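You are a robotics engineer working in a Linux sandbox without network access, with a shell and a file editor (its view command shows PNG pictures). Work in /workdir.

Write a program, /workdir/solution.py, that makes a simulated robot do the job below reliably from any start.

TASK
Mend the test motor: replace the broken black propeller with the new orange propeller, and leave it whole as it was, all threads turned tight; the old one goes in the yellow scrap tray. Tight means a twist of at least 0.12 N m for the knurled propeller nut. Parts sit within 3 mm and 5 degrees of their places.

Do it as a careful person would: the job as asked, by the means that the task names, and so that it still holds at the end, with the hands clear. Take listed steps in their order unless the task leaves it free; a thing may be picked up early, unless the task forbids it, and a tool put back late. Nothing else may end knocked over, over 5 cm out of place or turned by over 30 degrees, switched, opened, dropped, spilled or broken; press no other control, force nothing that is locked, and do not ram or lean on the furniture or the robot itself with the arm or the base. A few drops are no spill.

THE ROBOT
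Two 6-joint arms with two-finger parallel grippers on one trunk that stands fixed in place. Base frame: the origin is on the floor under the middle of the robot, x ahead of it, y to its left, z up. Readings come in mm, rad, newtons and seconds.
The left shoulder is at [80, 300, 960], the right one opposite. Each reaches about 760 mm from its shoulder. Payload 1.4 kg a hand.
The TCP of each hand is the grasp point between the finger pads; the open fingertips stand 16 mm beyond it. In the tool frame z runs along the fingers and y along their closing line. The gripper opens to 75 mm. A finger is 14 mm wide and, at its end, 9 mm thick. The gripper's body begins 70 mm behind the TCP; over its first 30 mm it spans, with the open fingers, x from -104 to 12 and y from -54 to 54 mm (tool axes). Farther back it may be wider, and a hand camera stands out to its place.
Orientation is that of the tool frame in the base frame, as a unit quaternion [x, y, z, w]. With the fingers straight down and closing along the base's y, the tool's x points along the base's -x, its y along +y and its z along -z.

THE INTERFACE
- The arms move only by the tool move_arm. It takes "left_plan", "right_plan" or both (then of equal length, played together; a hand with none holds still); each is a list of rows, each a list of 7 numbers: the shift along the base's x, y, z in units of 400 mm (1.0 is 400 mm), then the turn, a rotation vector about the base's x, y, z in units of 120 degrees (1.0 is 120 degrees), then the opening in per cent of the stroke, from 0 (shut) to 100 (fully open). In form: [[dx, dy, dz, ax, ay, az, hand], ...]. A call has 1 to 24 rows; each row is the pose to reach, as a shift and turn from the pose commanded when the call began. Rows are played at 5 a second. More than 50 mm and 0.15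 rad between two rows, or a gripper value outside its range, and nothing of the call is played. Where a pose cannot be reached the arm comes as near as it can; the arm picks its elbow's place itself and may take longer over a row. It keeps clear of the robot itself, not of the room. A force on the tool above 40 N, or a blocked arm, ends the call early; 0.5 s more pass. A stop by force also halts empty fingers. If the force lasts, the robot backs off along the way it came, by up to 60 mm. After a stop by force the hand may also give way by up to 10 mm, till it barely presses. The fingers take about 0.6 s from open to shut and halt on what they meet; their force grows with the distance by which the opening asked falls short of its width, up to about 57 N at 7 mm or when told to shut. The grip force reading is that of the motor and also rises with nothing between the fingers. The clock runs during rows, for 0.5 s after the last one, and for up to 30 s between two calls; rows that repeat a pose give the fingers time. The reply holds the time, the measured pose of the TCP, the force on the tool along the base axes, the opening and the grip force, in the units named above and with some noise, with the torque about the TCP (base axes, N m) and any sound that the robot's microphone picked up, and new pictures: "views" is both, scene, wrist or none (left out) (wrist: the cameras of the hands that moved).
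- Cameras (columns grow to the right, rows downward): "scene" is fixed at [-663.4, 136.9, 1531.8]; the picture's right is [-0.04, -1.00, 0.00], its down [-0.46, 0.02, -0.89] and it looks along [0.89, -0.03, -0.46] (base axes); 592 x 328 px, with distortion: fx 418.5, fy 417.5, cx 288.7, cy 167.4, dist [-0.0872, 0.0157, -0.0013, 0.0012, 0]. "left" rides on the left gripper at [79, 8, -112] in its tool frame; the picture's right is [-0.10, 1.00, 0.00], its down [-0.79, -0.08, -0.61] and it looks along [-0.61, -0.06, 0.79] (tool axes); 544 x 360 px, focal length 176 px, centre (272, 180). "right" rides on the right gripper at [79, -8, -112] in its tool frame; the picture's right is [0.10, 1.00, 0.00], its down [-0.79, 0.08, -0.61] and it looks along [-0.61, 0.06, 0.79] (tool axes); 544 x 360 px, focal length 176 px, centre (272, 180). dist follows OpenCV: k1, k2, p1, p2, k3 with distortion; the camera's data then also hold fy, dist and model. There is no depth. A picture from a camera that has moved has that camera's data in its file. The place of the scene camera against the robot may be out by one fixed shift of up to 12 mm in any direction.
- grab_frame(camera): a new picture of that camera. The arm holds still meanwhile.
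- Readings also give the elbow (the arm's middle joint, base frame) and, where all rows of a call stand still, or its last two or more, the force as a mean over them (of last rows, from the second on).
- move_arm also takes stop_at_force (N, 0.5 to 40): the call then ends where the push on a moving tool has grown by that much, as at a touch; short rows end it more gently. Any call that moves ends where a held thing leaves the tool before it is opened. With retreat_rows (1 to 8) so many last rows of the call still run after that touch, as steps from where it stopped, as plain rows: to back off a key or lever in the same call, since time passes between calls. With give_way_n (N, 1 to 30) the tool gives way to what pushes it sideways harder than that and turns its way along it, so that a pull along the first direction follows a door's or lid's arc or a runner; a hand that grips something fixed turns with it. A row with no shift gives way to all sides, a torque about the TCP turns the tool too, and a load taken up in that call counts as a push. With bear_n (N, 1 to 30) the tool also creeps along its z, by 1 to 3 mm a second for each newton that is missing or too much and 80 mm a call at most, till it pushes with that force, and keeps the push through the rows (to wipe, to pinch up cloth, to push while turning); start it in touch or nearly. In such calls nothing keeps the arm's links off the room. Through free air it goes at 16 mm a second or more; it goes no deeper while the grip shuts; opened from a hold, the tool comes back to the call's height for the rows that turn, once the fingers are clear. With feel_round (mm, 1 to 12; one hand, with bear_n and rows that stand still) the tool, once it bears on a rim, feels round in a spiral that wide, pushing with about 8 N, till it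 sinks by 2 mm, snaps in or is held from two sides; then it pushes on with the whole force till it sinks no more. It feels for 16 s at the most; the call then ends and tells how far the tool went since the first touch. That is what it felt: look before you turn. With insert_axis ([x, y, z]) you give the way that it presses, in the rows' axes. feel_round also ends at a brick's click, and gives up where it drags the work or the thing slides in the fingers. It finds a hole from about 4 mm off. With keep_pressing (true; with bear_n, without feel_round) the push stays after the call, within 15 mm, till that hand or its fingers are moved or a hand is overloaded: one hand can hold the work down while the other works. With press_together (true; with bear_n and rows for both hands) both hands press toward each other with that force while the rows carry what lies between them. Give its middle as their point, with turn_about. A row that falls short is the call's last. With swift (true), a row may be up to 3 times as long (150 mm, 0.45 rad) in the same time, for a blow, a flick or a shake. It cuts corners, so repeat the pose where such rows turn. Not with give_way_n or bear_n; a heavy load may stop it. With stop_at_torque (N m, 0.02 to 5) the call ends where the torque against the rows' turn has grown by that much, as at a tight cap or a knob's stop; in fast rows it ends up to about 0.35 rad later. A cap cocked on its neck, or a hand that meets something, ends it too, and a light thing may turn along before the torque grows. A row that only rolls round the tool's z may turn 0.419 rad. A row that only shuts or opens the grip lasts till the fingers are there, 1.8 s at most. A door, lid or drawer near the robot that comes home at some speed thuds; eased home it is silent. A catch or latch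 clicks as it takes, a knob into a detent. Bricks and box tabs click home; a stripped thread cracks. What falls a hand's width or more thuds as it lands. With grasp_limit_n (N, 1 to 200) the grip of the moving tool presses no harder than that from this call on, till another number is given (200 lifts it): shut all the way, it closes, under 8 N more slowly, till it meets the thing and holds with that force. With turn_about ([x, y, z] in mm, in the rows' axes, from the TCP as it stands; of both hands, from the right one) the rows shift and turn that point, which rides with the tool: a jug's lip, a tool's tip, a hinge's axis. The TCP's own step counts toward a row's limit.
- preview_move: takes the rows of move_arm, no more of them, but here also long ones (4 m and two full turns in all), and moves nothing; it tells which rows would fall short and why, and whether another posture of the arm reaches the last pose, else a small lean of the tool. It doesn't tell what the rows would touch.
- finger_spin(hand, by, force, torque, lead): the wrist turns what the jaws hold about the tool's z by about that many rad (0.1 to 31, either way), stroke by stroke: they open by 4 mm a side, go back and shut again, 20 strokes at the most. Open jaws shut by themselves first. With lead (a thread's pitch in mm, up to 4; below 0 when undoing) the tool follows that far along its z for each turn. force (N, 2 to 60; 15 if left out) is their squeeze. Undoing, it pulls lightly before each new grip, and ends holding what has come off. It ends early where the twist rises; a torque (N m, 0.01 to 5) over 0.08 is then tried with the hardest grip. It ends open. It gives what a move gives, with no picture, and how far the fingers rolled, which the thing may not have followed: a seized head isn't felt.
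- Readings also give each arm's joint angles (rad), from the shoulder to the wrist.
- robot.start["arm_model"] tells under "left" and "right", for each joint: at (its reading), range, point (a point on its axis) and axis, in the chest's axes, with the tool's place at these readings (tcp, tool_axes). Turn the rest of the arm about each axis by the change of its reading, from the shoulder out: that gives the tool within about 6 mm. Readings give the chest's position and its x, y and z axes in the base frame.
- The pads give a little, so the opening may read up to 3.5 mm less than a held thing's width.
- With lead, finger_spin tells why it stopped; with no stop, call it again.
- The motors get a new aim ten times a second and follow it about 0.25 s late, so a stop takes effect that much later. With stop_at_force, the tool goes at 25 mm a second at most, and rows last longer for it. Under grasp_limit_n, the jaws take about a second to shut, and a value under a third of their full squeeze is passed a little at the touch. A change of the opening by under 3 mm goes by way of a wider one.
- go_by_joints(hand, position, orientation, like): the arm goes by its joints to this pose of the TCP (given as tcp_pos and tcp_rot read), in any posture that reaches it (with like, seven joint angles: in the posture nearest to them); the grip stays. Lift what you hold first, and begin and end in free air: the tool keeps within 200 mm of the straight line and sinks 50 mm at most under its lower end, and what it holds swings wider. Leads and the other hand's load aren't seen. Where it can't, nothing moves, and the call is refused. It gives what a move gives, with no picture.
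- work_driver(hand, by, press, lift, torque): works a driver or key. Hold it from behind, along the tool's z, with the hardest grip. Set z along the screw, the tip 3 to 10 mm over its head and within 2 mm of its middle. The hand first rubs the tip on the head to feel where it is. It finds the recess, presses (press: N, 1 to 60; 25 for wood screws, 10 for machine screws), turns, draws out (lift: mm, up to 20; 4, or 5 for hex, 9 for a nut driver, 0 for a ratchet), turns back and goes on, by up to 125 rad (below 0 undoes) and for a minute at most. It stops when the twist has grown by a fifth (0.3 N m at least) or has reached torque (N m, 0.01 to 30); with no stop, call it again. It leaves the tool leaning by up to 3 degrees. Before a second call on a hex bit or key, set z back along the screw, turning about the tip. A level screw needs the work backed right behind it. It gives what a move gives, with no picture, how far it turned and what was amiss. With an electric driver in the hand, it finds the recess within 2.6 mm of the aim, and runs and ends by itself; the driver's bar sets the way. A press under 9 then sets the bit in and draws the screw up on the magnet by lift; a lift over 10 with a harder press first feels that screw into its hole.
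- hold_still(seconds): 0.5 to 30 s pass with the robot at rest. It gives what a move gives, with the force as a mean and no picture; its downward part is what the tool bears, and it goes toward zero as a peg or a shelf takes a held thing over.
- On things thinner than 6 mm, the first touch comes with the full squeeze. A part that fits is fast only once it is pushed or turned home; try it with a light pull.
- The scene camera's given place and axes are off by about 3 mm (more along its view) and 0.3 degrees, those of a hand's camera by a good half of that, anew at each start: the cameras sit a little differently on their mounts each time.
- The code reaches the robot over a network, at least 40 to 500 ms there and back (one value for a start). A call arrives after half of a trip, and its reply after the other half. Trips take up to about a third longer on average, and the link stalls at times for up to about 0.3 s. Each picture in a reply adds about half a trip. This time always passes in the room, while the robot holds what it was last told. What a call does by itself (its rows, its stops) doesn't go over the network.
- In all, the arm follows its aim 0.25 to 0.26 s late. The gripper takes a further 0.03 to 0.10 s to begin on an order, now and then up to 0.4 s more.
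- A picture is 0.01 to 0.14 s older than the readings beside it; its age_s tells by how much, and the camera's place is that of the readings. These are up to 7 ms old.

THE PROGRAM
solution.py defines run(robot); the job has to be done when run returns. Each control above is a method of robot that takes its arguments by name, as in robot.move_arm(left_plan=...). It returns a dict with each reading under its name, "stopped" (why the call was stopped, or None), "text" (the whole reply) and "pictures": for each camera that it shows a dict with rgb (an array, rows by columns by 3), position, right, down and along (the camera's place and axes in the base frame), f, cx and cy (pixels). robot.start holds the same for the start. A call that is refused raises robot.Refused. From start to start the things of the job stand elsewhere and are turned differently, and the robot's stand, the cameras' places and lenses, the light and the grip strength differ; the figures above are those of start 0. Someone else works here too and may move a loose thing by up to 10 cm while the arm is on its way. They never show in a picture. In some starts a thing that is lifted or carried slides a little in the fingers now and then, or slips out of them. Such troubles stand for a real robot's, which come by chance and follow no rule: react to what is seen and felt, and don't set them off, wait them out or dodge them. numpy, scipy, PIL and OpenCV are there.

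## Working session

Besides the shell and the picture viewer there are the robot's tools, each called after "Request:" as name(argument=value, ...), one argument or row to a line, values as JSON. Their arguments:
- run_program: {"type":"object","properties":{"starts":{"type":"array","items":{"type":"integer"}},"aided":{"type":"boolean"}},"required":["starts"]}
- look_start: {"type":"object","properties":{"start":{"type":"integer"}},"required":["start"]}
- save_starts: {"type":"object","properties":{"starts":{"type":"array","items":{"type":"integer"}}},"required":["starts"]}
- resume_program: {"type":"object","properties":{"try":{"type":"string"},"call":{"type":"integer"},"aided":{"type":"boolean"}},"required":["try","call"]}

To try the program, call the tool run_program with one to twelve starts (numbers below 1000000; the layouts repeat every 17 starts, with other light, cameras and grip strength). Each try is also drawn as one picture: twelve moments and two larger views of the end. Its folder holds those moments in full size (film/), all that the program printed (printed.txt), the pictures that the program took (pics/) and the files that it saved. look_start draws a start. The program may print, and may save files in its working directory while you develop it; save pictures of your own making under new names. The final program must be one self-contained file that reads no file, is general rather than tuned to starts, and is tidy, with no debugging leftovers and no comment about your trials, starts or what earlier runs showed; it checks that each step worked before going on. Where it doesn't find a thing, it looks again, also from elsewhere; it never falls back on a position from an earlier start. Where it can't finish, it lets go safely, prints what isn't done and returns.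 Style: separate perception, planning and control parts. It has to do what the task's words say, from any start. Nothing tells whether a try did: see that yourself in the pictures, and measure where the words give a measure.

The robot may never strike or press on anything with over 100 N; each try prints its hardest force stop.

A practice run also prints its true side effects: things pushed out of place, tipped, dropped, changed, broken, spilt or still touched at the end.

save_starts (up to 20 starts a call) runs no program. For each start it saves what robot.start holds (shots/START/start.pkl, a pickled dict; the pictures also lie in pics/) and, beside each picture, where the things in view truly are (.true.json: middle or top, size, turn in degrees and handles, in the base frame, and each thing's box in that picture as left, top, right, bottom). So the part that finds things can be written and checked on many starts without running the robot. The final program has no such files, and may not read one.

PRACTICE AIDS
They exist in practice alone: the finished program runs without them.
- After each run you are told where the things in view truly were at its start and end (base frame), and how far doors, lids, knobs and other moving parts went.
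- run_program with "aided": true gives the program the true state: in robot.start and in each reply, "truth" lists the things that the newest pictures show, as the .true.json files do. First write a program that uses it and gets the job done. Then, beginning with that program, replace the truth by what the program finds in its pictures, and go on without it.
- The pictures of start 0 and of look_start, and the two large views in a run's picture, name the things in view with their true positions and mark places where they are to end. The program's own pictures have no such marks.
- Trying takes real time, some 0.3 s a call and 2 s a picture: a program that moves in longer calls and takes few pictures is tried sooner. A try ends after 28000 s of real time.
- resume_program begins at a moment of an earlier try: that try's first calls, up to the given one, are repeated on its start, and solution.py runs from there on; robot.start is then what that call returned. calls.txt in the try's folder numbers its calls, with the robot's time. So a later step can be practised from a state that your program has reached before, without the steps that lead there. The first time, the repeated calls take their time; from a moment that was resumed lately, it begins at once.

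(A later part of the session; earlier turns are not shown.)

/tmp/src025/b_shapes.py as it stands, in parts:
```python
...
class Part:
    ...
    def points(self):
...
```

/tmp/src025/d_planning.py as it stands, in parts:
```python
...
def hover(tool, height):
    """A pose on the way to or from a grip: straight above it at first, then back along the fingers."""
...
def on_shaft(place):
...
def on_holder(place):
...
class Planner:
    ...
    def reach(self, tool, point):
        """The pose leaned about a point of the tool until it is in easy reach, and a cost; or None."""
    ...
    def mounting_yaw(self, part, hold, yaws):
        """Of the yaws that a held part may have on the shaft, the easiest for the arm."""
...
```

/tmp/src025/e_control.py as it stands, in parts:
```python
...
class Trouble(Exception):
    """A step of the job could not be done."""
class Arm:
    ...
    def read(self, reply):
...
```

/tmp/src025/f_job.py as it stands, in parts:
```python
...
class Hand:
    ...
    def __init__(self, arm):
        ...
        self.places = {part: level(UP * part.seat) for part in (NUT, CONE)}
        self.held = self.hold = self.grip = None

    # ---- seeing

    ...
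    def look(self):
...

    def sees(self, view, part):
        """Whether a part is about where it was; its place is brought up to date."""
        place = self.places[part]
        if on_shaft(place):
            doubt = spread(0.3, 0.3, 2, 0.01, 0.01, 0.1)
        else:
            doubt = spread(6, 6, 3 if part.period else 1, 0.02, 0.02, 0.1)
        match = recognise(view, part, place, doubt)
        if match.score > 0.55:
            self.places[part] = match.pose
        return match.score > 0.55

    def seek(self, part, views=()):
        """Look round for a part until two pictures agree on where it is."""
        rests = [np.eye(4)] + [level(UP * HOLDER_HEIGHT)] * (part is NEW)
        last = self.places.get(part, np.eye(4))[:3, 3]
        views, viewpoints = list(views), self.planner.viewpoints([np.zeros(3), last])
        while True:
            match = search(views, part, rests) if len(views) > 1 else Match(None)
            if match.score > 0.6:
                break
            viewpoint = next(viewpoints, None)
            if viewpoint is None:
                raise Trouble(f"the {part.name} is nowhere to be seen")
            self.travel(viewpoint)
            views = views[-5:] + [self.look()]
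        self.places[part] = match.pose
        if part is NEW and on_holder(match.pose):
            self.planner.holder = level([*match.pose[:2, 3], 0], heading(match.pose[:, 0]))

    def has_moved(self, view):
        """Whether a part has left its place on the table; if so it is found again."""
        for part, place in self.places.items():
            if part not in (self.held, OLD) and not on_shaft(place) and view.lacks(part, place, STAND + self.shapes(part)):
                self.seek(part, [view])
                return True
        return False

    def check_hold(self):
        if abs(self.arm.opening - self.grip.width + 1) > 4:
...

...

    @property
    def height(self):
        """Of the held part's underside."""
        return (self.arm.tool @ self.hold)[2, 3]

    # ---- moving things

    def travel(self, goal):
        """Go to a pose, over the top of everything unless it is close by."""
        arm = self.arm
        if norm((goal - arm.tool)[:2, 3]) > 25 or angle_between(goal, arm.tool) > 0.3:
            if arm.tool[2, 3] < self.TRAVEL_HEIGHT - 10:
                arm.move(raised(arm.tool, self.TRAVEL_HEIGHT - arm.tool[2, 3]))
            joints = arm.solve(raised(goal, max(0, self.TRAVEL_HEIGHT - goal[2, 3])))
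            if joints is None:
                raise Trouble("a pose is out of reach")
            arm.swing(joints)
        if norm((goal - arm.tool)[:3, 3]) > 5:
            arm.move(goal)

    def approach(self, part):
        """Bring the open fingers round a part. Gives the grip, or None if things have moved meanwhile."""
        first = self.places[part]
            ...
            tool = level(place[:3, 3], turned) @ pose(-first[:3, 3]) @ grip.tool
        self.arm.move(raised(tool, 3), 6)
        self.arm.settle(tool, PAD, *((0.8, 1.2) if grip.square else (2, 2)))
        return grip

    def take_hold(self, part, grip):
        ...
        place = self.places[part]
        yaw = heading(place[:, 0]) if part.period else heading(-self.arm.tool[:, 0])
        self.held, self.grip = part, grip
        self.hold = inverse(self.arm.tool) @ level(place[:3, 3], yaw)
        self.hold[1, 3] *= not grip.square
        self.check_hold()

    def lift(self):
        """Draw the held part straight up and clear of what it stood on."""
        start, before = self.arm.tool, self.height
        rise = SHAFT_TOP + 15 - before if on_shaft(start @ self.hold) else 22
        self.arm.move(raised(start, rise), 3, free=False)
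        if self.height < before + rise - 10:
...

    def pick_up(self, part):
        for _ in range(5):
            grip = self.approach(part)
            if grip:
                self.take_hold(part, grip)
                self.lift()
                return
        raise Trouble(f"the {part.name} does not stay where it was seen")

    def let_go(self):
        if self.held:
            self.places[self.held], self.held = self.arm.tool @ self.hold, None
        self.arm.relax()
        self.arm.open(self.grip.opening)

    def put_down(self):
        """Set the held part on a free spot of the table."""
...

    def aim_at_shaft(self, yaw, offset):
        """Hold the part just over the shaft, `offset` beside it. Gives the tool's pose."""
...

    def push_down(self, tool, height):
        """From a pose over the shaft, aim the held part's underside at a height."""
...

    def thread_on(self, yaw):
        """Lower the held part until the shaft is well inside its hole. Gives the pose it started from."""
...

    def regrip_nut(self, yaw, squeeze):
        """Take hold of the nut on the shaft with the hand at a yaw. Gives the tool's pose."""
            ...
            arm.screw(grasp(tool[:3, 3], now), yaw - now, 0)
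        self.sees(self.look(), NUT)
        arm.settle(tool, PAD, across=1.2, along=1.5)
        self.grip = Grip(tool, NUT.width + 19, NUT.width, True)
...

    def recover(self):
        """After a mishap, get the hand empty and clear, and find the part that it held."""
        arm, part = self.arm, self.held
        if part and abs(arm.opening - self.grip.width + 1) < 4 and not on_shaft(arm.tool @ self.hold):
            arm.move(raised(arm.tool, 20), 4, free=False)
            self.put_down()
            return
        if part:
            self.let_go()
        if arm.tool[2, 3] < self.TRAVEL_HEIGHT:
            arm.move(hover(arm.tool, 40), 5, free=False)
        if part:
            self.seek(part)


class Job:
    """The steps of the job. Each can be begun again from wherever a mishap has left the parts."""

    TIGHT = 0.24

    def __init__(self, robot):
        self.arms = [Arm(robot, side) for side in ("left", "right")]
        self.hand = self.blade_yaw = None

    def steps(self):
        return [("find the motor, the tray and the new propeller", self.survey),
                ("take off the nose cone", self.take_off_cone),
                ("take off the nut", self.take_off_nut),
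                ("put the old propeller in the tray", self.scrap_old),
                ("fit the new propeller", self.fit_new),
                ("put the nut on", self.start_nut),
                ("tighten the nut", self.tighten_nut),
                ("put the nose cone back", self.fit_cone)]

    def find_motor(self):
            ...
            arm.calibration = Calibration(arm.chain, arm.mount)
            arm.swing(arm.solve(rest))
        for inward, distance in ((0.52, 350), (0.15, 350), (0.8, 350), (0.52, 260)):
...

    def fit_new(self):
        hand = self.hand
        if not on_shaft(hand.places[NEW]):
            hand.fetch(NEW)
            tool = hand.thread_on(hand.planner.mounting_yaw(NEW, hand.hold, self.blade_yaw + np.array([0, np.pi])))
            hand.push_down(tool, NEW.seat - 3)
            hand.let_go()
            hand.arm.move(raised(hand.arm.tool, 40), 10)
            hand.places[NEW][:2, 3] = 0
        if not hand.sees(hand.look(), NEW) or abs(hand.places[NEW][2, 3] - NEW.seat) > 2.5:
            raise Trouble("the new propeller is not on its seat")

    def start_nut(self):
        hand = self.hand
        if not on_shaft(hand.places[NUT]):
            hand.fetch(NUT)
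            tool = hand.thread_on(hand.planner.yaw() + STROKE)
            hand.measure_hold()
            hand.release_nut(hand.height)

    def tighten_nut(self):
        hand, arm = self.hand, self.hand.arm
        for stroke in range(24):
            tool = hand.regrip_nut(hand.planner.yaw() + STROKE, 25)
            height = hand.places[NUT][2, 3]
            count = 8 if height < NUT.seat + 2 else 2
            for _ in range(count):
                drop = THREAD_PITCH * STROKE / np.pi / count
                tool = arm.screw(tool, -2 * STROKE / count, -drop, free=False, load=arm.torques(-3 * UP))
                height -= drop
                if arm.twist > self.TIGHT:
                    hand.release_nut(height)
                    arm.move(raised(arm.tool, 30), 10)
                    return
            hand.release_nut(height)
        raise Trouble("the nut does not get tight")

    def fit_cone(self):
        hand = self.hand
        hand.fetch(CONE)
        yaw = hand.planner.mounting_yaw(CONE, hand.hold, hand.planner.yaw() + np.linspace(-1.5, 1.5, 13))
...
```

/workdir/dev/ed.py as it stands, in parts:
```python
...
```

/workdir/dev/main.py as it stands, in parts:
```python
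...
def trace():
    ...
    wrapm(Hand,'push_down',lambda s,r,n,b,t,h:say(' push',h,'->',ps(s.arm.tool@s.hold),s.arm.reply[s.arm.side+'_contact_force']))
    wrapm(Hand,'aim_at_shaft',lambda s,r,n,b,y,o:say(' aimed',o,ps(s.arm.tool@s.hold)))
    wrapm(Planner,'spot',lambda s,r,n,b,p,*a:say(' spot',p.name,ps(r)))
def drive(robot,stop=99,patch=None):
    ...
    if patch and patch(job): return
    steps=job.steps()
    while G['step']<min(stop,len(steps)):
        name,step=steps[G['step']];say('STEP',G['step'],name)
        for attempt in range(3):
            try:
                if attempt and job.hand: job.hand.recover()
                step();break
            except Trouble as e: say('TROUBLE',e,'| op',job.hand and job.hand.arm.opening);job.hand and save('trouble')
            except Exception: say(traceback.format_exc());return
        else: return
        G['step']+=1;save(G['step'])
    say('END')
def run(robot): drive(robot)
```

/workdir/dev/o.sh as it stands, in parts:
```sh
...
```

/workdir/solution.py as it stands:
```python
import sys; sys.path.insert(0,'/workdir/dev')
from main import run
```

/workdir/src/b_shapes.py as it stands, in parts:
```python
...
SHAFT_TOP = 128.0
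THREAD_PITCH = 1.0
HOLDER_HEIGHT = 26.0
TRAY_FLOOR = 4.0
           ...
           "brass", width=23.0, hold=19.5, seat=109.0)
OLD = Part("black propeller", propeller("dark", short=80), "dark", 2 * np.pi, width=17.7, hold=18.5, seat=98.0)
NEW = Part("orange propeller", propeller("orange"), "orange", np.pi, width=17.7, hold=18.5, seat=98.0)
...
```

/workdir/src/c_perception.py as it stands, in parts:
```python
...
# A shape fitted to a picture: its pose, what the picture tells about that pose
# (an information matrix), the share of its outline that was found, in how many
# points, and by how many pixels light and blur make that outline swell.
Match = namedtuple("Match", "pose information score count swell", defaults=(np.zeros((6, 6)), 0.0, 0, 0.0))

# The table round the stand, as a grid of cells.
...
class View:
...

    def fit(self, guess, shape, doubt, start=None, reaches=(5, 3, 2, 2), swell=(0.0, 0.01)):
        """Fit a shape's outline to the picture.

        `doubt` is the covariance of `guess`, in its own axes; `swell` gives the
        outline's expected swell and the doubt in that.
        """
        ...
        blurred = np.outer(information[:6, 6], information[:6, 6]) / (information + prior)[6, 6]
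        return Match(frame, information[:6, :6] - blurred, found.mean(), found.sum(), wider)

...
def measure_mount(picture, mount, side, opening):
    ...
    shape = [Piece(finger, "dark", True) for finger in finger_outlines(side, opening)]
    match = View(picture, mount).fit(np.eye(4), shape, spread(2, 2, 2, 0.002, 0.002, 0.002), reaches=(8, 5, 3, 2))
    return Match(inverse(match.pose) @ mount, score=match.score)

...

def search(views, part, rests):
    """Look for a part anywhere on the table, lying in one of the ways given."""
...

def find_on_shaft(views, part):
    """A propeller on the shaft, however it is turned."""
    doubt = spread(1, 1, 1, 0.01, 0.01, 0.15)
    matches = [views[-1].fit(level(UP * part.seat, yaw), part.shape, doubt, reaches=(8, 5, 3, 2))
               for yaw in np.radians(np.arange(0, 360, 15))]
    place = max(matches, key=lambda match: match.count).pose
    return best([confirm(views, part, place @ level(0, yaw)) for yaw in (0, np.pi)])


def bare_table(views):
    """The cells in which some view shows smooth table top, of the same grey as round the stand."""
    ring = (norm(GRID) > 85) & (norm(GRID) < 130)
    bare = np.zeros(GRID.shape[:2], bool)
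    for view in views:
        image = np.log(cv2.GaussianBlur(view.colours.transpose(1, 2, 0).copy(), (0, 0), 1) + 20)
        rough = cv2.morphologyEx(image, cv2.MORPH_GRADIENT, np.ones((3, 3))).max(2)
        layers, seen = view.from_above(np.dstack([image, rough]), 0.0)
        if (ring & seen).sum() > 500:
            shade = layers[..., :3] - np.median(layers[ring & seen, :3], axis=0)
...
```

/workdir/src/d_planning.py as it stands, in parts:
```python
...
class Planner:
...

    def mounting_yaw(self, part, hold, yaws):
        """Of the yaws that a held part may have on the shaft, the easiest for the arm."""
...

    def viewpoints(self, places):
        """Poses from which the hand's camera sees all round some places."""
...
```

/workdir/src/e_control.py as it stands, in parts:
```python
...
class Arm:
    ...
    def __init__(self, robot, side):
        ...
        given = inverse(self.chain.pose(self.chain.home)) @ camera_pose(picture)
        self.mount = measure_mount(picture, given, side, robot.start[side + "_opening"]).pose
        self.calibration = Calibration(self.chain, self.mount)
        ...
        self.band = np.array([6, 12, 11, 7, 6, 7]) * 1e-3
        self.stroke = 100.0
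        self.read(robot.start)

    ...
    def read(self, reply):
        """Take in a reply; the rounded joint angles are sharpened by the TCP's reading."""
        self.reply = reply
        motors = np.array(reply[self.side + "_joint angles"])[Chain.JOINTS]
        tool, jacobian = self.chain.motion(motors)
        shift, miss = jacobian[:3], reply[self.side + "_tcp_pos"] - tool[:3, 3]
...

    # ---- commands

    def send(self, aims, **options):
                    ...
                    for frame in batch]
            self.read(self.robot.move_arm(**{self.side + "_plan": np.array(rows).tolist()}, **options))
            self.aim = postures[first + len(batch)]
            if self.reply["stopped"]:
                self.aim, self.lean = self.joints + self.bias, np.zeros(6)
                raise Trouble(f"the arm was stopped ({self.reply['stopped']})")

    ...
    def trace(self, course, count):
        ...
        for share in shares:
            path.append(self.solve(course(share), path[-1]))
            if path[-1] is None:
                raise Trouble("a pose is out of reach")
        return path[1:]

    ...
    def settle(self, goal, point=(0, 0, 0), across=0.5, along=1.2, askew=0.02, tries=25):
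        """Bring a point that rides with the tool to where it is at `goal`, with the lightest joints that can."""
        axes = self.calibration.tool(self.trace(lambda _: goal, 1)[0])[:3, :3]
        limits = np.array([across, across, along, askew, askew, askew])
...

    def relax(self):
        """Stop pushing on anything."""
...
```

```bash
cd /workdir && cat > /tmp/e.py <<'EOF'
import sys; sys.path.insert(0,'/workdir/dev')
from ed import *
sub('c',('''# (an information matrix), the share of its outline that was found, in how many
# points, and by how many pixels light and blur make that outline swell.
Match = namedtuple("Match", "pose information score count swell", defaults=(np.zeros((6, 6)), 0.0, 0, 0.0))
''','''# (an information matrix), the share of its outline that was found, and in how many points.
Match = namedtuple("Match", "pose information score count", defaults=(np.zeros((6, 6)), 0.0, 0))
'''),
('swell=(0.0, 0.01)):','swell=(-0.2, 0.25)):'),
('''`doubt` is the covariance of `guess`, in its own axes; `swell` gives the
        outline's expected swell and the doubt in that.''','''`doubt` is the covariance of `guess`, in its own axes. Light and blur make an
        outline swell or shrink; `swell` gives the mean and spread of that, in pixels.'''),
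('found.mean(), found.sum(), wider)','found.mean(), found.sum())'),
('''    match = View(picture, mount).fit(np.eye(4), shape, spread(2, 2, 2, 0.002, 0.002, 0.002), reaches=(8, 5, 3, 2))
    return Match(inverse(match.pose) @ mount, score=match.score)''',
'''    doubt = spread(2, 2, 2, 0.002, 0.002, 0.002)
    return inverse(View(picture, mount).fit(np.eye(4), shape, doubt, None, (8, 5, 3, 2), (0, 0.01)).pose) @ mount'''))
cut('c','def search(','def bare_table','''def find_on_shaft(views, part):
    """A part on the shaft, however it is turned."""
    doubt = spread(1, 1, 2, 0.01, 0.01, 0.15)
    guesses = product((part.seat, part.seat + 5), np.arange(0, max(part.period, 0.01), np.radians(15)))
    matches = [views[-1].fit(level(UP * height, yaw), part.shape, doubt, reaches=(8, 5, 3, 2))
               for height, yaw in guesses]
    place = max(matches, key=lambda match: match.count).pose
    return best([confirm(views, part, place @ level(0, yaw)) for yaw in (0, np.pi)])


def search(views, part):
    """Look for a part anywhere on the table, and failing that on the shaft."""
    rests = [np.eye(4)] + [level(UP * HOLDER_HEIGHT)] * (part is NEW)
    match = best([confirm(views, part, guess) for rest in rests for guess in likely_places(views, part, rest)])
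    return match if match.score > 0.6 or part is TRAY else best([match, find_on_shaft(views, part)])


''')
sub('b',('2 * np.pi, width=17.7, hold=18.5','2 * np.pi, width=17.7, hold=19.8'),('np.pi, width=17.7, hold=18.5','np.pi, width=17.7, hold=19.8'),
('THREAD_PITCH = 1.0\n','NUT_TOP = 121.0\nTHREAD_TOP = 115.0\nTHREAD_PITCH = 1.0\n'))
sub('e',('robot.start[side + "_opening"]).pose','robot.start[side + "_opening"])'),
('''        self.stroke = 100.0
''','''        self.stroke, self.sounds = 100.0, ""
'''),
('''        self.reply = reply
''','''        self.reply = reply
        self.sounds += str(reply.get("heard", ""))
'''),
('''            self.read(self.robot.move_arm(**{self.side + "_plan": np.array(rows).tolist()}, **options))
''','''            try:
                self.read(self.robot.move_arm(**{self.side + "_plan": np.array(rows).tolist()}, **options))
            except self.robot.Refused as refusal:
                raise Trouble(f"a move was refused ({refusal})") from None
'''),
('''    def relax(self):''','''    def heard(self, sound):
        """Whether a sound was picked up since the last asking."""
        sounds, self.sounds = self.sounds, ""
        return sound in sounds

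    def relax(self):'''))
cut('f','    def sees(','    def has_moved','''    def sees(self, view, part):
        """Whether a part is about where it was; its place is brought up to date."""
        place = self.places[part]
        if on_shaft(place):
            doubt = spread(0.3, 0.3, 2, 0.01, 0.01, 0.1)
        else:
            doubt = spread(6, 6, 3 if part.period else 0.5, 0.02, 0.02, 0.1)
        match = recognise(view, part, place, doubt)
        if match.score > 0.55:
            self.places[part] = level(place[:3, 3], heading(match.pose[:, 0])) if on_shaft(place) else match.pose
        return match.score > 0.55

    def sees_seated(self, part):
        """Whether a new picture shows a part at its height on the shaft."""
        place = level(UP * part.seat, heading(self.places[part][:, 0]))
        match = recognise(self.look(), part, place, spread(0.3, 0.3, 3, 0.01, 0.01, 0.1))
        return match.score > 0.5 and match.pose[2, 3] < part.seat + 3.5

    def seek(self, part, views=()):
        """Look round for a part until two pictures agree on where it is."""
        last = self.places.get(part, np.eye(4))
        views, viewpoints = list(views), self.planner.viewpoints([np.zeros(3), last[:3, 3]])
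        while True:
            match = search(views, part) if len(views) > 1 else Match(None)
            if match.score > 0.6:
                break
            viewpoint = next(viewpoints, None)
            if viewpoint is None:
                raise Trouble(f"the {part.name} is nowhere to be seen")
            self.travel(viewpoint)
            views = views[-5:] + [self.look()]
        place = self.places[part] = match.pose
        if on_shaft(place):
            height = np.clip(place[2, 3], NUT.seat, THREAD_TOP) if part is NUT else part.seat
            self.places[part] = level(UP * height, heading(place[:, 0]))
        elif part is NEW and on_holder(place):
            self.planner.holder = level([*place[:2, 3], 0], heading(place[:, 0]))

''')
cut('f','    def check_hold','    @property','''    @property
    def holds(self):
        return self.held is not None and abs(self.arm.opening - self.grip.width + 1) < 4

    def check_hold(self):
        if not self.holds:
            raise Trouble(f"the {self.held.name} is not between the fingers")

    def measure_hold(self):
        """See how the held part lies in the fingers."""
        view = self.look()
        self.check_hold()
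        if self.held.period:
            doubt = spread(2, 0.5, 1.5, 0.015, 0.04, 0.03)
        else:
            doubt = spread(2, 0.5, 0.5, 0.015, 0.02, 0.015)
        match = view.fit(self.arm.tool @ self.hold, self.held.shape, doubt, None, (8, 5, 3, 2, 2))
        if match.score > 0.4:
            self.hold = inverse(self.arm.tool) @ match.pose
        return view

''')
sub('f',('def approach(self, part):','def approach(self, part, higher):'),
('''        self.arm.move(raised(tool, 3), 6)
        self.arm.settle(tool, PAD, *((0.8, 1.2) if grip.square else (2, 2)))''','''        self.arm.move(raised(tool, higher + 3), 6)
        self.arm.settle(raised(tool, higher), PAD, *((0.8, 1.2) if grip.square else (2, 2)))'''),
('''        yaw = heading(place[:, 0]) if part.period else heading(-self.arm.tool[:, 0])''','''        yaw = heading(-self.arm.tool[:, 0]) if part is NUT else heading(place[:, 0])'''),
('''        self.hold[1, 3] *= not grip.square
        self.check_hold()
''','''        self.hold[1, 3] *= not grip.square
'''),
('''        start, before = self.arm.tool, self.height
        rise = SHAFT_TOP + 15 - before if on_shaft(start @ self.hold) else 22
''','''        start, before = self.arm.tool, self.height
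        rise = max(SHAFT_TOP + 15 - before, 12) if on_shaft(start @ self.hold) else 22
'''))
cut('f','    def pick_up','    def let_go','''    def pick_up(self, part):
        higher = 0.0
        for _ in range(6):
            grip = self.approach(part, higher)
            if grip is None:
                continue
            self.take_hold(part, grip)
            if self.holds:
                self.lift()
                return
            higher += 1.5 if self.arm.opening > grip.width else -1.0
            self.held = None
            self.arm.open(grip.opening)
        raise Trouble(f"the {part.name} cannot be got hold of")

''')
cut('f','    def aim_at_shaft','    def push_down','''    def aim_at_shaft(self, place):
        """Hold the part at a place just over the shaft. Gives the tool's pose."""
        if self.height > place[2, 3] + 9 or norm(self.arm.tool[:2, 3]) > 20:
            self.travel(raised(place, SHAFT_TOP + 20 - place[2, 3]) @ inverse(self.hold))
            self.measure_hold()
            self.arm.move(raised(place, 3) @ inverse(self.hold), 6)
        if not self.measure_hold().shows_stand:
            raise Trouble("the motor is not in sight")
        tool = place @ inverse(self.hold)
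        self.arm.settle(tool, self.hold[:3, 3], along=1.8)
        return tool

''')
cut('f','    def thread_on','    def regrip_nut','''    def thread_on(self, yaw, rim):
        """Lower the held part until its hole is well past a rim on the shaft. Gives the pose it started from."""
        for offset in ((0, 0), (0, 0), (1.2, 0), (-1.2, 0), (0, 1.2), (0, -1.2), (0, 0), (2.4, 0), (-2.4, 0),
                       (1.2, 1.2), (-1.2, -1.2), (1.2, -1.2), (-1.2, 1.2)):
            tool = self.aim_at_shaft(level(UP * (rim + 4), yaw) @ pose([*offset, 0]))
            self.push_down(tool, rim - 8)
            if self.height < rim - 1.5:
                self.push_down(tool, rim - 15)
                if self.height < rim - 6:
                    return tool
            if not self.held.period:
                self.hold = self.hold @ pose(UP * (rim - self.height))
            self.arm.move(raised(tool, rim + 7 - (tool @ self.hold)[2, 3]), 3, free=False)
        raise Trouble(f"the {self.held.name} does not go onto the shaft")

''')
sub('f',('''        self.sees(self.look(), NUT)
''','''        self.look()
'''))
cut('f','    def recover','class Job','''    def recover(self):
        """After a mishap, get the hand empty and clear, and find the part that it held."""
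        arm, part = self.arm, self.held
        if self.holds:
            self.lift()
            self.put_down()
            return
        if part:
            self.let_go()
            self.lost.add(part)
        if arm.tool[2, 3] < self.TRAVEL_HEIGHT:
            arm.move(hover(arm.tool, 40), 5, free=False)
        for part in list(self.lost):
            self.seek(part)
            self.lost.remove(part)

    def withdraw(self):
        """Take the open hand up and back, well clear of the work."""
        arm = self.arm
        if self.held:
            self.let_go()
        if arm.tool[2, 3] < self.TRAVEL_HEIGHT:
            arm.move(raised(arm.tool, self.TRAVEL_HEIGHT + 15 - arm.tool[2, 3]), 10, free=False)
        arm.open(FULL_OPENING)
        rest = arm.calibration.trunk @ pose([-50, 0, 110]) @ arm.chain.pose(arm.chain.home)
        arm.swing(arm.posture(rest))


''')
sub('f',('''        self.held = self.hold = self.grip = None
''','''        self.held = self.hold = self.grip = None
        self.lost = set()
'''),
('''            joints = arm.solve(raised(goal, max(0, self.TRAVEL_HEIGHT - goal[2, 3])))
            if joints is None:
                raise Trouble("a pose is out of reach")
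            arm.swing(joints)
''','''            arm.swing(arm.posture(raised(goal, max(0, self.TRAVEL_HEIGHT - goal[2, 3]))))
'''),
('''    TIGHT = 0.24
''','''    ATTEMPTS = 4
    TIGHT = 0.21
'''),
('''                ("put the nut on", self.start_nut),
                ("tighten the nut", self.tighten_nut),
                ("put the nose cone back", self.fit_cone)]
''','''                ("put the nut on and tighten it", self.fit_nut),
                ("put the nose cone back", self.fit_cone)]

    def attempt(self, step):
        """Carry out a step, beginning again after a mishap. Tells whether it is done."""
        for mishaps in range(self.ATTEMPTS):
            try:
                if mishaps and self.hand and self.hand.planner:
                    self.hand.recover()
                step()
                return True
            except Trouble as trouble:
                print(f"Mishap: {trouble}.")
        return False

    def finish(self):
        """Set down what may still be held and take the hand away."""
        for step in (self.hand.recover, self.hand.withdraw) if self.hand else ():
            try:
                step()
            except Trouble as trouble:
                print(f"Mishap: {trouble}.")
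'''))
s=open('/workdir/src/f_job.py').read().replace('arm.swing(arm.solve(','arm.swing(arm.posture(');open('/workdir/src/f_job.py','w').write(s)
sub('e',('''    # ---- commands
''','''    def posture(self, goal, near=None):
        """Like `solve`, for a pose that has to be in reach."""
        joints = self.solve(goal, near)
        if joints is None:
            raise Trouble("a pose is out of reach")
        return joints

    # ---- commands
'''),
('''            path.append(self.solve(course(share), path[-1]))
            if path[-1] is None:
                raise Trouble("a pose is out of reach")
''','''            path.append(self.posture(course(share), path[-1]))
'''),
('self.trace(lambda _: goal, 1)[0])','self.posture(goal, self.joints))'))
cut('f','    def fit_new',None,'''    def fit_new(self):
        hand = self.hand
        if not (on_shaft(hand.places[NEW]) and hand.sees_seated(NEW)):
            hand.fetch(NEW)
            yaw = hand.planner.mounting_yaw(NEW, hand.hold, self.blade_yaw + np.array([0, np.pi]))
            hand.push_down(hand.thread_on(yaw, SHAFT_TOP), NEW.seat - 5)
            hand.let_go()
            hand.places[NEW] = level(UP * NEW.seat, yaw)
            hand.arm.move(raised(hand.arm.tool, 40), 10)
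            if not hand.sees_seated(NEW):
                raise Trouble("the new propeller is not on its seat")

    def fit_nut(self):
        hand = self.hand
        if not on_shaft(hand.places[NUT]):
            hand.fetch(NUT)
            hand.thread_on(hand.planner.yaw() + STROKE, SHAFT_TOP)
            hand.release_nut(THREAD_TOP)
        self.tighten_nut()
        hand.arm.move(raised(hand.arm.tool, 30), 10)
        if hand.places[NUT][2, 3] > NUT.seat + 3:
            self.take_off_nut()
            raise Trouble("the nut bound before it was down")
        if not hand.sees_seated(NUT):
            raise Trouble("the nut is not down on the propeller")

    def tighten_nut(self):
        """Turn the nut down until the twist has grown by `TIGHT` over that of free turning."""
        hand, arm = self.hand, self.hand.arm
        for _ in range(20):
            tool = hand.regrip_nut(hand.planner.yaw() + STROKE, 25)
            height, turned = hand.places[NUT][2, 3], 0.0
            while turned < 2 * STROKE - 0.01:
                angle = STROKE if height > NUT.seat + 2 else 0.4 if arm.twist < self.idle + 0.08 else 0.2
                angle = min(angle, 2 * STROKE - turned)
                drop = THREAD_PITCH * angle / (2 * np.pi)
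                tool = arm.screw(tool, -angle, -drop, free=False, load=arm.torques(-3 * UP))
                turned, height = turned + angle, max(height - drop, NUT.seat)
                if arm.twist > self.idle + self.TIGHT:
                    hand.release_nut(height)
                    return
                self.twists.append(arm.twist)
            hand.release_nut(height)
        raise Trouble("the nut does not get tight")

    @property
    def idle(self):
        """The twist that is read while the nut turns freely."""
        return np.median(self.twists)

    def fit_cone(self):
        hand, arm = self.hand, self.hand.arm
        hand.fetch(CONE)
        yaw = hand.planner.mounting_yaw(CONE, hand.hold, np.radians(np.arange(-180, 180, 15)), 0.0)
        arm.heard("snap")
        tool = hand.thread_on(yaw, NUT_TOP)
        for depth in (8, 13, 18, 24, 30):
            snapped = arm.heard("snap")
            hand.push_down(tool, CONE.seat - depth)
            if snapped:
                break
        else:
            raise Trouble("the nose cone does not snap home")
        hand.let_go()
        hand.places[CONE] = level(UP * CONE.seat, yaw)
        arm.move(raised(arm.tool, 45), 10)
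        if not hand.sees_seated(CONE):
            raise Trouble("the nose cone is not on its seat")


def run(robot):
    job = Job(robot)
    steps = job.steps()
    while steps and job.attempt(steps[0][1]):
        steps.pop(0)
    job.finish()
    for name, _ in steps:
        print(f"Not done: {name}.")
    if not steps:
        print("The motor is mended.")
''')
sub('f',('''        self.hand = self.blade_yaw = None
''','''        self.hand = self.blade_yaw = None
        self.twists = [0.04]
'''))
cut('d','    def mounting_yaw','    def viewpoints','''    def mounting_yaw(self, part, hold, yaws, former=None):
        """Of the yaws that a held part may have on the shaft, one that is easy for the arm and near its `former`."""
        def cost(yaw):
            strain = self.reach(level(UP * part.seat, yaw) @ inverse(hold), PAD)[1]
            return strain if former is None else strain + 6 * abs(wrap(yaw - former))
        return min(yaws, key=cost)

''')
EOF
python3 /tmp/e.py && cat > dev/build.sh <<'EOF'
# usage: build.sh final|dev
cd /workdir
if [ "$1" = final ]; then cat src/[a-z]_*.py > solution.py; else printf "import sys; sys.path.insert(0,'/workdir/dev')\nfrom main import run\n" > solution.py; fi
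wc -l solution.py
EOF
python3 - <<'EOF'
p='/workdir/dev/main.py';s=open(p).read()
a=s.index("    steps=job.steps()\n");b=s.index("def run(robot)")
s=s[:a]+'''    steps=job.steps()
    try:
        while G['step']<min(stop,len(steps)):
            name,step=steps[G['step']];say('STEP',G['step'],name)
            if not job.attempt(step): say('FAILED');break
            G['step']+=1;save(G['step'])
        if stop>=99: job.finish()
    except Exception: say(traceback.format_exc());return
    say('END')
'''+s[b:]
s=s.replace("lambda s,r,n,b,y,o:say(' aimed',o,","lambda s,r,n,b,p:say(' aimed',f1(p[:3,3]),")
s=s.replace("    wrapm(Planner,'spot'","""    wrapm(Hand,'sees_seated',lambda s,r,n,b,p:say(' seated' if r else ' NOT SEATED',p.name,truth(p)))
    wrapm(Hand,'recover',lambda s,r,n,b:None,lambda s:(s.held or s.lost) and save('recover op %.1f'%s.arm.opening))
    wrapm(Planner,'spot'""")
open(p,'w').write(s)
EOF
python3 -c "
import sys; sys.path.insert(0,'dev'); import main; print('ok')"
```

```text
ok
```

```bash
cd /workdir && sh dev/build.sh dev
```

```text
2 solution.py
```

Request:
run_program(
  starts=[34,35,36,37,39,40],
  aided=true,
)

```text
start 34: the program ran to its end; ended at 1035 s after 504 calls; force stops 0; side effects: none; picture: runs/026_start34/film.png
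truly, at the start (base frame, mm): orange propeller middle [584.0, 179.0, 771.0], turned -38.0 degrees; red nose cone middle [396.0, 170.0, 871.0], turned -45.0 degrees; broken black propeller middle [389.0, 176.0, 843.0], turned -45.0 degrees; yellow scrap tray middle [283.0, 354.0, 755.0], turned -45.0 degrees; propeller leaflet middle [584.0, 440.0, 873.0], turned -48.0 degrees; propeller holder middle [584.0, 179.0, 759.0], turned -38.0 degrees; plywood deck middle [668.0, -138.0, 781.0], turned -45.0 degrees; yellow servo middle [668.0, 46.0, 763.0], turned -48.0 degrees; blue radio battery middle [767.0, -286.0, 752.0], turned -40.0 degrees; white servo horn middle [732.0, 103.0, 757.0], turned -45.0 degrees
truly, at the end (base frame, mm): orange propeller middle [396.0, 169.0, 843.0], turned 135.0 degrees; red nose cone middle [396.0, 170.0, 871.0], turned -46.0 degrees; broken black propeller middle [282.0, 353.0, 749.0], turned 44.0 degrees; yellow scrap tray middle [283.0, 354.0, 755.0], turned -45.0 degrees; propeller leaflet middle [584.0, 440.0, 873.0], turned -48.0 degrees; propeller holder middle [583.0, 177.0, 759.0], turned -40.0 degrees; plywood deck middle [668.0, -138.0, 781.0], turned -45.0 degrees; blue radio battery middle [767.0, -286.0, 752.0], turned -40.0 degrees

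start 35: the program ran to its end; ended at 1129 s after 554 calls; force stops 0; side effects: none; picture: runs/026_start35/film.png
truly, at the start (base frame, mm): orange propeller middle [588.0, -147.0, 771.0], turned -104.0 degrees; red nose cone middle [450.0, -60.0, 871.0], turned -90.0 degrees; broken black propeller middle [450.0, -50.0, 843.0], turned -90.0 degrees; scrap tray top [500.0, 150.0, 744.0], turned -90.0 degrees; yellow servo middle [555.0, -340.0, 763.0], turned -93.0 degrees; plywood deck middle [425.0, -470.0, 781.0], turned -90.0 degrees; green servo middle [555.0, -400.0, 763.0], turned -88.0 degrees; yellow scrap tray middle [500.0, 150.0, 755.0], turned -90.0 degrees; red servo middle [555.0, -460.0, 763.0], turned -86.0 degrees; white servo horn middle [640.0, -345.0, 757.0], turned -90.0 degrees; propeller holder middle [588.0, -147.0, 759.0], turned -104.0 degrees; white servo horn middle [640.0, -400.0, 757.0], turned -90.0 degrees; horn holder middle [640.0, -400.0, 748.0], turned -90.0 degrees; white servo horn middle [640.0, -455.0, 757.0], turned -90.0 degrees; black clamp strap middle [595.0, -560.0, 747.0], turned -87.0 degrees; blue radio battery middle [390.0, -645.0, 752.0], turned -85.0 degrees
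truly, at the end (base frame, mm): orange propeller middle [449.0, -60.0, 843.0], turned -90.0 degrees; red nose cone middle [450.0, -60.0, 871.0], turned -31.0 degrees; broken black propeller middle [483.0, 149.0, 749.0], turned 176.0 degrees; scrap tray top [500.0, 150.0, 744.0], turned -90.0 degrees; yellow scrap tray middle [500.0, 150.0, 755.0], turned -90.0 degrees; plywood deck middle [425.0, -470.0, 781.0], turned -90.0 degrees; yellow servo middle [555.0, -340.0, 763.0], turned -93.0 degrees; green servo middle [555.0, -400.0, 763.0], turned -88.0 degrees; red servo middle [555.0, -460.0, 763.0], turned -86.0 degrees; propeller holder middle [590.0, -147.0, 759.0], turned -104.0 degrees; white servo horn middle [640.0, -345.0, 757.0], turned -90.0 degrees; white servo horn middle [640.0, -400.0, 757.0], turned -90.0 degrees; horn holder middle [640.0, -400.0, 748.0], turned -90.0 degrees; white servo horn middle [640.0, -455.0, 757.0], turned -90.0 degrees; blue radio battery middle [390.0, -645.0, 752.0], turned -85.0 degrees; grey receiver middle [460.0, -645.0, 752.0], turned -94.0 degrees

start 36: the program ran to its end; ended at 935 s after 471 calls; force stops 0; side effects: none; picture: runs/026_start36/film.png
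truly, at the start (base frame, mm): orange propeller middle [563.0, -184.0, 771.0], turned -86.0 degrees; red nose cone middle [450.0, -160.0, 871.0], turned -90.0 degrees; broken black propeller middle [450.0, -150.0, 843.0], turned -90.0 degrees; scrap tray top [500.0, 50.0, 744.0], turned -90.0 degrees; propeller holder middle [563.0, -184.0, 759.0], turned -86.0 degrees; yellow servo middle [555.0, -440.0, 763.0], turned -93.0 degrees; green servo middle [555.0, -500.0, 763.0], turned -88.0 degrees; plywood deck middle [425.0, -570.0, 781.0], turned -90.0 degrees; yellow scrap tray middle [500.0, 50.0, 755.0], turned -90.0 degrees; red servo middle [555.0, -560.0, 763.0], turned -86.0 degrees; horn holder middle [640.0, -500.0, 748.0], turned -90.0 degrees; white servo horn middle [640.0, -555.0, 757.0], turned -90.0 degrees; propeller leaflet middle [760.0, -86.0, 873.0], turned -89.0 degrees; black clamp strap middle [595.0, -660.0, 747.0], turned -87.0 degrees
truly, at the end (base frame, mm): orange propeller middle [450.0, -160.0, 843.0], turned -90.0 degrees; red nose cone middle [450.0, -160.0, 871.0], turned -100.0 degrees; broken black propeller middle [498.0, 45.0, 749.0], turned -177.0 degrees; scrap tray top [500.0, 50.0, 744.0], turned -90.0 degrees; yellow scrap tray middle [500.0, 50.0, 755.0], turned -90.0 degrees; yellow servo middle [555.0, -440.0, 763.0], turned -93.0 degrees; propeller holder middle [563.0, -184.0, 759.0], turned -86.0 degrees; plywood deck middle [425.0, -570.0, 781.0], turned -90.0 degrees; green servo middle [555.0, -500.0, 763.0], turned -88.0 degrees; red servo middle [555.0, -560.0, 763.0], turned -86.0 degrees; horn holder middle [640.0, -500.0, 748.0], turned -90.0 degrees

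start 37: the program ran to its end; ended at 1022 s after 467 calls; force stops 0; side effects: none; picture: runs/026_start37/film.png
truly, at the start (base frame, mm): orange propeller middle [584.0, -156.0, 771.0], turned -68.0 degrees; red nose cone middle [450.0, -160.0, 871.0], turned -90.0 degrees; broken black propeller middle [450.0, -150.0, 843.0], turned -90.0 degrees; scrap tray top [500.0, 50.0, 744.0], turned -90.0 degrees; yellow servo middle [555.0, -440.0, 763.0], turned -93.0 degrees; propeller holder middle [584.0, -156.0, 759.0], turned -68.0 degrees; green servo middle [555.0, -500.0, 763.0], turned -88.0 degrees; plywood deck middle [425.0, -570.0, 781.0], turned -90.0 degrees; yellow scrap tray middle [500.0, 50.0, 755.0], turned -90.0 degrees; red servo middle [555.0, -560.0, 763.0], turned -86.0 degrees; horn holder middle [640.0, -500.0, 748.0], turned -90.0 degrees; white servo horn middle [640.0, -555.0, 757.0], turned -90.0 degrees; propeller leaflet middle [777.0, -97.0, 873.0], turned -88.0 degrees; black clamp strap middle [595.0, -660.0, 747.0], turned -87.0 degrees
truly, at the end (base frame, mm): orange propeller middle [451.0, -160.0, 843.0], turned -90.0 degrees; red nose cone middle [450.0, -160.0, 871.0], turned -92.0 degrees; broken black propeller middle [499.0, 43.0, 749.0], turned -180.0 degrees; scrap tray top [500.0, 43.0, 744.0], turned -90.0 degrees; yellow servo middle [555.0, -440.0, 763.0], turned -93.0 degrees; yellow scrap tray middle [500.0, 43.0, 755.0], turned -90.0 degrees; plywood deck middle [425.0, -570.0, 781.0], turned -90.0 degrees; propeller holder middle [582.0, -156.0, 759.0], turned -68.0 degrees; green servo middle [555.0, -500.0, 763.0], turned -88.0 degrees; white servo horn middle [640.0, -445.0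, 757.0], turned -90.0 degrees; red servo middle [555.0, -560.0, 763.0], turned -86.0 degrees; white servo horn middle [640.0, -500.0, 757.0], turned -90.0 degrees; horn holder middle [640.0, -500.0, 748.0], turned -90.0 degrees

start 39: the program ran to its end; ended at 1263 s after 557 calls; force stops 0; side effects: none; picture: runs/026_start39/film.png
truly, at the start (base frame, mm): orange propeller middle [602.0, -167.0, 771.0], turned -74.0 degrees; red nose cone middle [450.0, -110.0, 871.0], turned -90.0 degrees; broken black propeller middle [450.0, -100.0, 843.0], turned -90.0 degrees; scrap tray top [500.0, 100.0, 744.0], turned -90.0 degrees; yellow servo middle [555.0, -390.0, 763.0], turned -93.0 degrees; green servo middle [555.0, -450.0, 763.0], turned -88.0 degrees; plywood deck middle [425.0, -520.0, 781.0], turned -90.0 degrees; yellow scrap tray middle [500.0, 100.0, 755.0], turned -90.0 degrees; propeller holder middle [602.0, -167.0, 759.0], turned -74.0 degrees; red servo middle [555.0, -510.0, 763.0], turned -86.0 degrees; white servo horn middle [640.0, -395.0, 757.0], turned -90.0 degrees; horn holder middle [640.0, -450.0, 748.0], turned -90.0 degrees; black clamp strap middle [595.0, -610.0, 747.0], turned -87.0 degrees; blue radio battery middle [390.0, -695.0, 752.0], turned -85.0 degrees; grey receiver middle [460.0, -695.0, 752.0], turned -94.0 degrees; radio deck leaflet middle [784.0, -520.0, 873.0], turned -90.0 degrees
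truly, at the end (base frame, mm): orange propeller middle [450.0, -110.0, 843.0], turned -90.0 degrees; red nose cone middle [450.0, -110.0, 871.0], turned -85.0 degrees; broken black propeller middle [482.0, 95.0, 749.0], turned -180.0 degrees; scrap tray top [500.0, 100.0, 744.0], turned -90.0 degrees; yellow scrap tray middle [500.0, 100.0, 755.0], turned -90.0 degrees; yellow servo middle [555.0, -390.0, 763.0], turned -93.0 degrees; plywood deck middle [425.0, -520.0, 781.0], turned -90.0 degrees; green servo middle [555.0, -450.0, 763.0], turned -88.0 degrees; red servo middle [555.0, -510.0, 763.0], turned -86.0 degrees; propeller holder middle [603.0, -167.0, 759.0], turned -74.0 degrees; white servo horn middle [640.0, -395.0, 757.0], turned -90.0 degrees; horn holder middle [640.0, -450.0, 748.0], turned -90.0 degrees

start 40: the program ran to its end; ended at 946 s after 453 calls; force stops 0; side effects: none; picture: runs/026_start40/film.png
truly, at the start (base frame, mm): orange propeller middle [465.0, 208.0, 771.0], turned -78.0 degrees; red nose cone middle [361.0, 205.0, 871.0], turned -45.0 degrees; broken black propeller middle [354.0, 212.0, 843.0], turned -45.0 degrees; scrap tray top [247.0, 389.0, 744.0], turned -45.0 degrees; propeller holder middle [465.0, 208.0, 759.0], turned -78.0 degrees; propeller leaflet middle [535.0, 461.0, 873.0], turned -45.0 degrees; yellow scrap tray middle [247.0, 389.0, 755.0], turned -45.0 degrees; plywood deck middle [633.0, -103.0, 781.0], turned -45.0 degrees; yellow servo middle [633.0, 81.0, 763.0], turned -48.0 degrees; white servo horn middle [696.0, 138.0, 757.0], turned -45.0 degrees; blue radio battery middle [732.0, -251.0, 752.0], turned -40.0 degrees; green servo middle [675.0, 39.0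, 763.0], turned -43.0 degrees; white servo horn middle [735.0, 99.0, 757.0], turned -45.0 degrees; horn holder middle [735.0, 99.0, 748.0], turned -45.0 degrees; grey receiver middle [781.0, -202.0, 752.0], turned -49.0 degrees
truly, at the end (base frame, mm): orange propeller middle [360.0, 206.0, 843.0], turned -45.0 degrees; red nose cone middle [361.0, 205.0, 871.0], turned -45.0 degrees; broken black propeller middle [263.0, 404.0, 749.0], turned 44.0 degrees; scrap tray top [247.0, 389.0, 744.0], turned -45.0 degrees; yellow scrap tray middle [247.0, 389.0, 755.0], turned -45.0 degrees; propeller holder middle [465.0, 208.0, 759.0], turned -78.0 degrees; propeller leaflet middle [535.0, 461.0, 873.0], turned -45.0 degrees; plywood deck middle [633.0, -103.0, 781.0], turned -45.0 degrees; blue radio battery middle [732.0, -251.0, 752.0], turned -40.0 degrees; yellow servo middle [633.0, 81.0, 763.0], turned -48.0 degrees; grey receiver middle [781.0, -202.0, 752.0], turned -49.0 degrees
```

```bash
cd /workdir; for s in 34 35 36 37 39 40; do echo "== $s"; sh dev/o.sh 026_start$s 'Mishap|MISS|seek|NOT|FAIL|heard|settle|askew|no stand|recover|Error' | cut -c1-90 | tr '\n' ';' ; echo; sh dev/o.sh 026_start$s 'screw' | tail -3 | awk '{printf "%s M%s lag%s; ",$4,$6,$8}'; echo; sh dev/o.sh 026_start$s 'push' | awk '{printf "%s>%s ",$4,$8}'; echo; done; cat runs/026_start34/printed.txt | tail
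```

```text
== 34
 14 38 seek orange; 14 38 seek scrap tray; 24 67 heard: pop; 214 462 took orange [135.7 -77.2 40.4] y96 t15.3 askew op 18.3; 496 1020 heard: snap;
0.40 M0.25 lag-34; 0.20 M0.12 lag-23; 0.40 M0.28 lag-35; 
120>127.3] 120>127.4] 120>119.2] 113>112.9] 93>97.5] 120>118.9] 113>114.2] 113>111.9] 106>108.9] 102>108.5] 
== 35
 14 36 seek orange; 14 36 seek scrap tray; 28 72 heard: pop; 227 490 took orange [125.6 -131.2 39.6] y-104 t20.9 askew op 18.6;Mishap: the cone does not snap home.; 498 1023 SAVED recover op 33.9; 546 1113 heard: snap;
0.20 M0.15 lag24; 0.20 M0.19 lag34; 0.20 M0.30 lag37; 
120>120.1] 113>110.2] 93>99.6] 120>128.1] 120>128.2] 120>128.4] 120>118.6] 113>115.3] 113>119.5] 106>114.6] 102>114.5] 97>114.1] 92>113.9] 86>113.2] 80>112.9] 113>120] 113>113.6] 106>109.9] 102>109.7] 
== 36
 14 34 seek orange; 14 34 seek scrap tray; 29 70 heard: pop; 218 453 took orange [111.9 -73.4 39.8] y-86 t20 askew op 18.5; 463 920 heard: snap;
0.40 M0.04 lag10; 0.40 M0.10 lag20; 0.40 M0.26 lag34; 
120>121] 113>113.2] 93>98.8] 120>120.9] 113>115.3] 113>120.1] 113>112.9] 106>110.2] 102>110] 
== 37
 14 36 seek orange; 14 36 seek scrap tray; 25 70 heard: pop; 214 486 took orange [147.8 -43 39.5] y-68 t21.1 askew op 18.9; 459 1006 heard: snap;
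0.20 M0.19 lag34; 0.20 M0.07 lag20; 0.40 M0.30 lag37; 
120>121.6] 113>113.3] 93>98.1] 120>119.5] 113>114.7] 113>111.5] 106>108.3] 102>108.1] 
== 39
 14 38 seek orange; 14 38 seek scrap tray; 30 78 heard: pop; 235 559 took orange [162.8 -104 40.5] y-74 t19.6 askew op 18.6; 242 579 (no stand); 250 592 (no stand);Mishap: the arm was stopped (stopped in row 8 (right hand): the held thing left the tool; ; 302 691 SAVED recover op 0.1; 305 697 seek nut; 518 1183 (no stand); 549 1246 heard: snap;
0.40 M0.25 lag37; 0.20 M0.07 lag24; 0.20 M0.28 lag33; 
120>121.8] 113>113.6] 93>98.5] 120>119] 113>115.7] 113>121.5] 113>121] 113>112.9] 106>110.3] 102>110.2] 
== 40
 17 46 seek orange; 17 46 seek scrap tray; 27 74 heard: pop; 217 470 took orange [103.8 -35.4 42.1] y56 t15 askew op 18.7; 445 931 heard: snap;
0.40 M0.17 lag-22; 0.20 M0.20 lag-34; 0.20 M0.34 lag-39; 
120>119.7] 113>112.1] 93>96.6] 120>120] 113>114.4] 113>111.1] 106>108.3] 102>108.2] 
```

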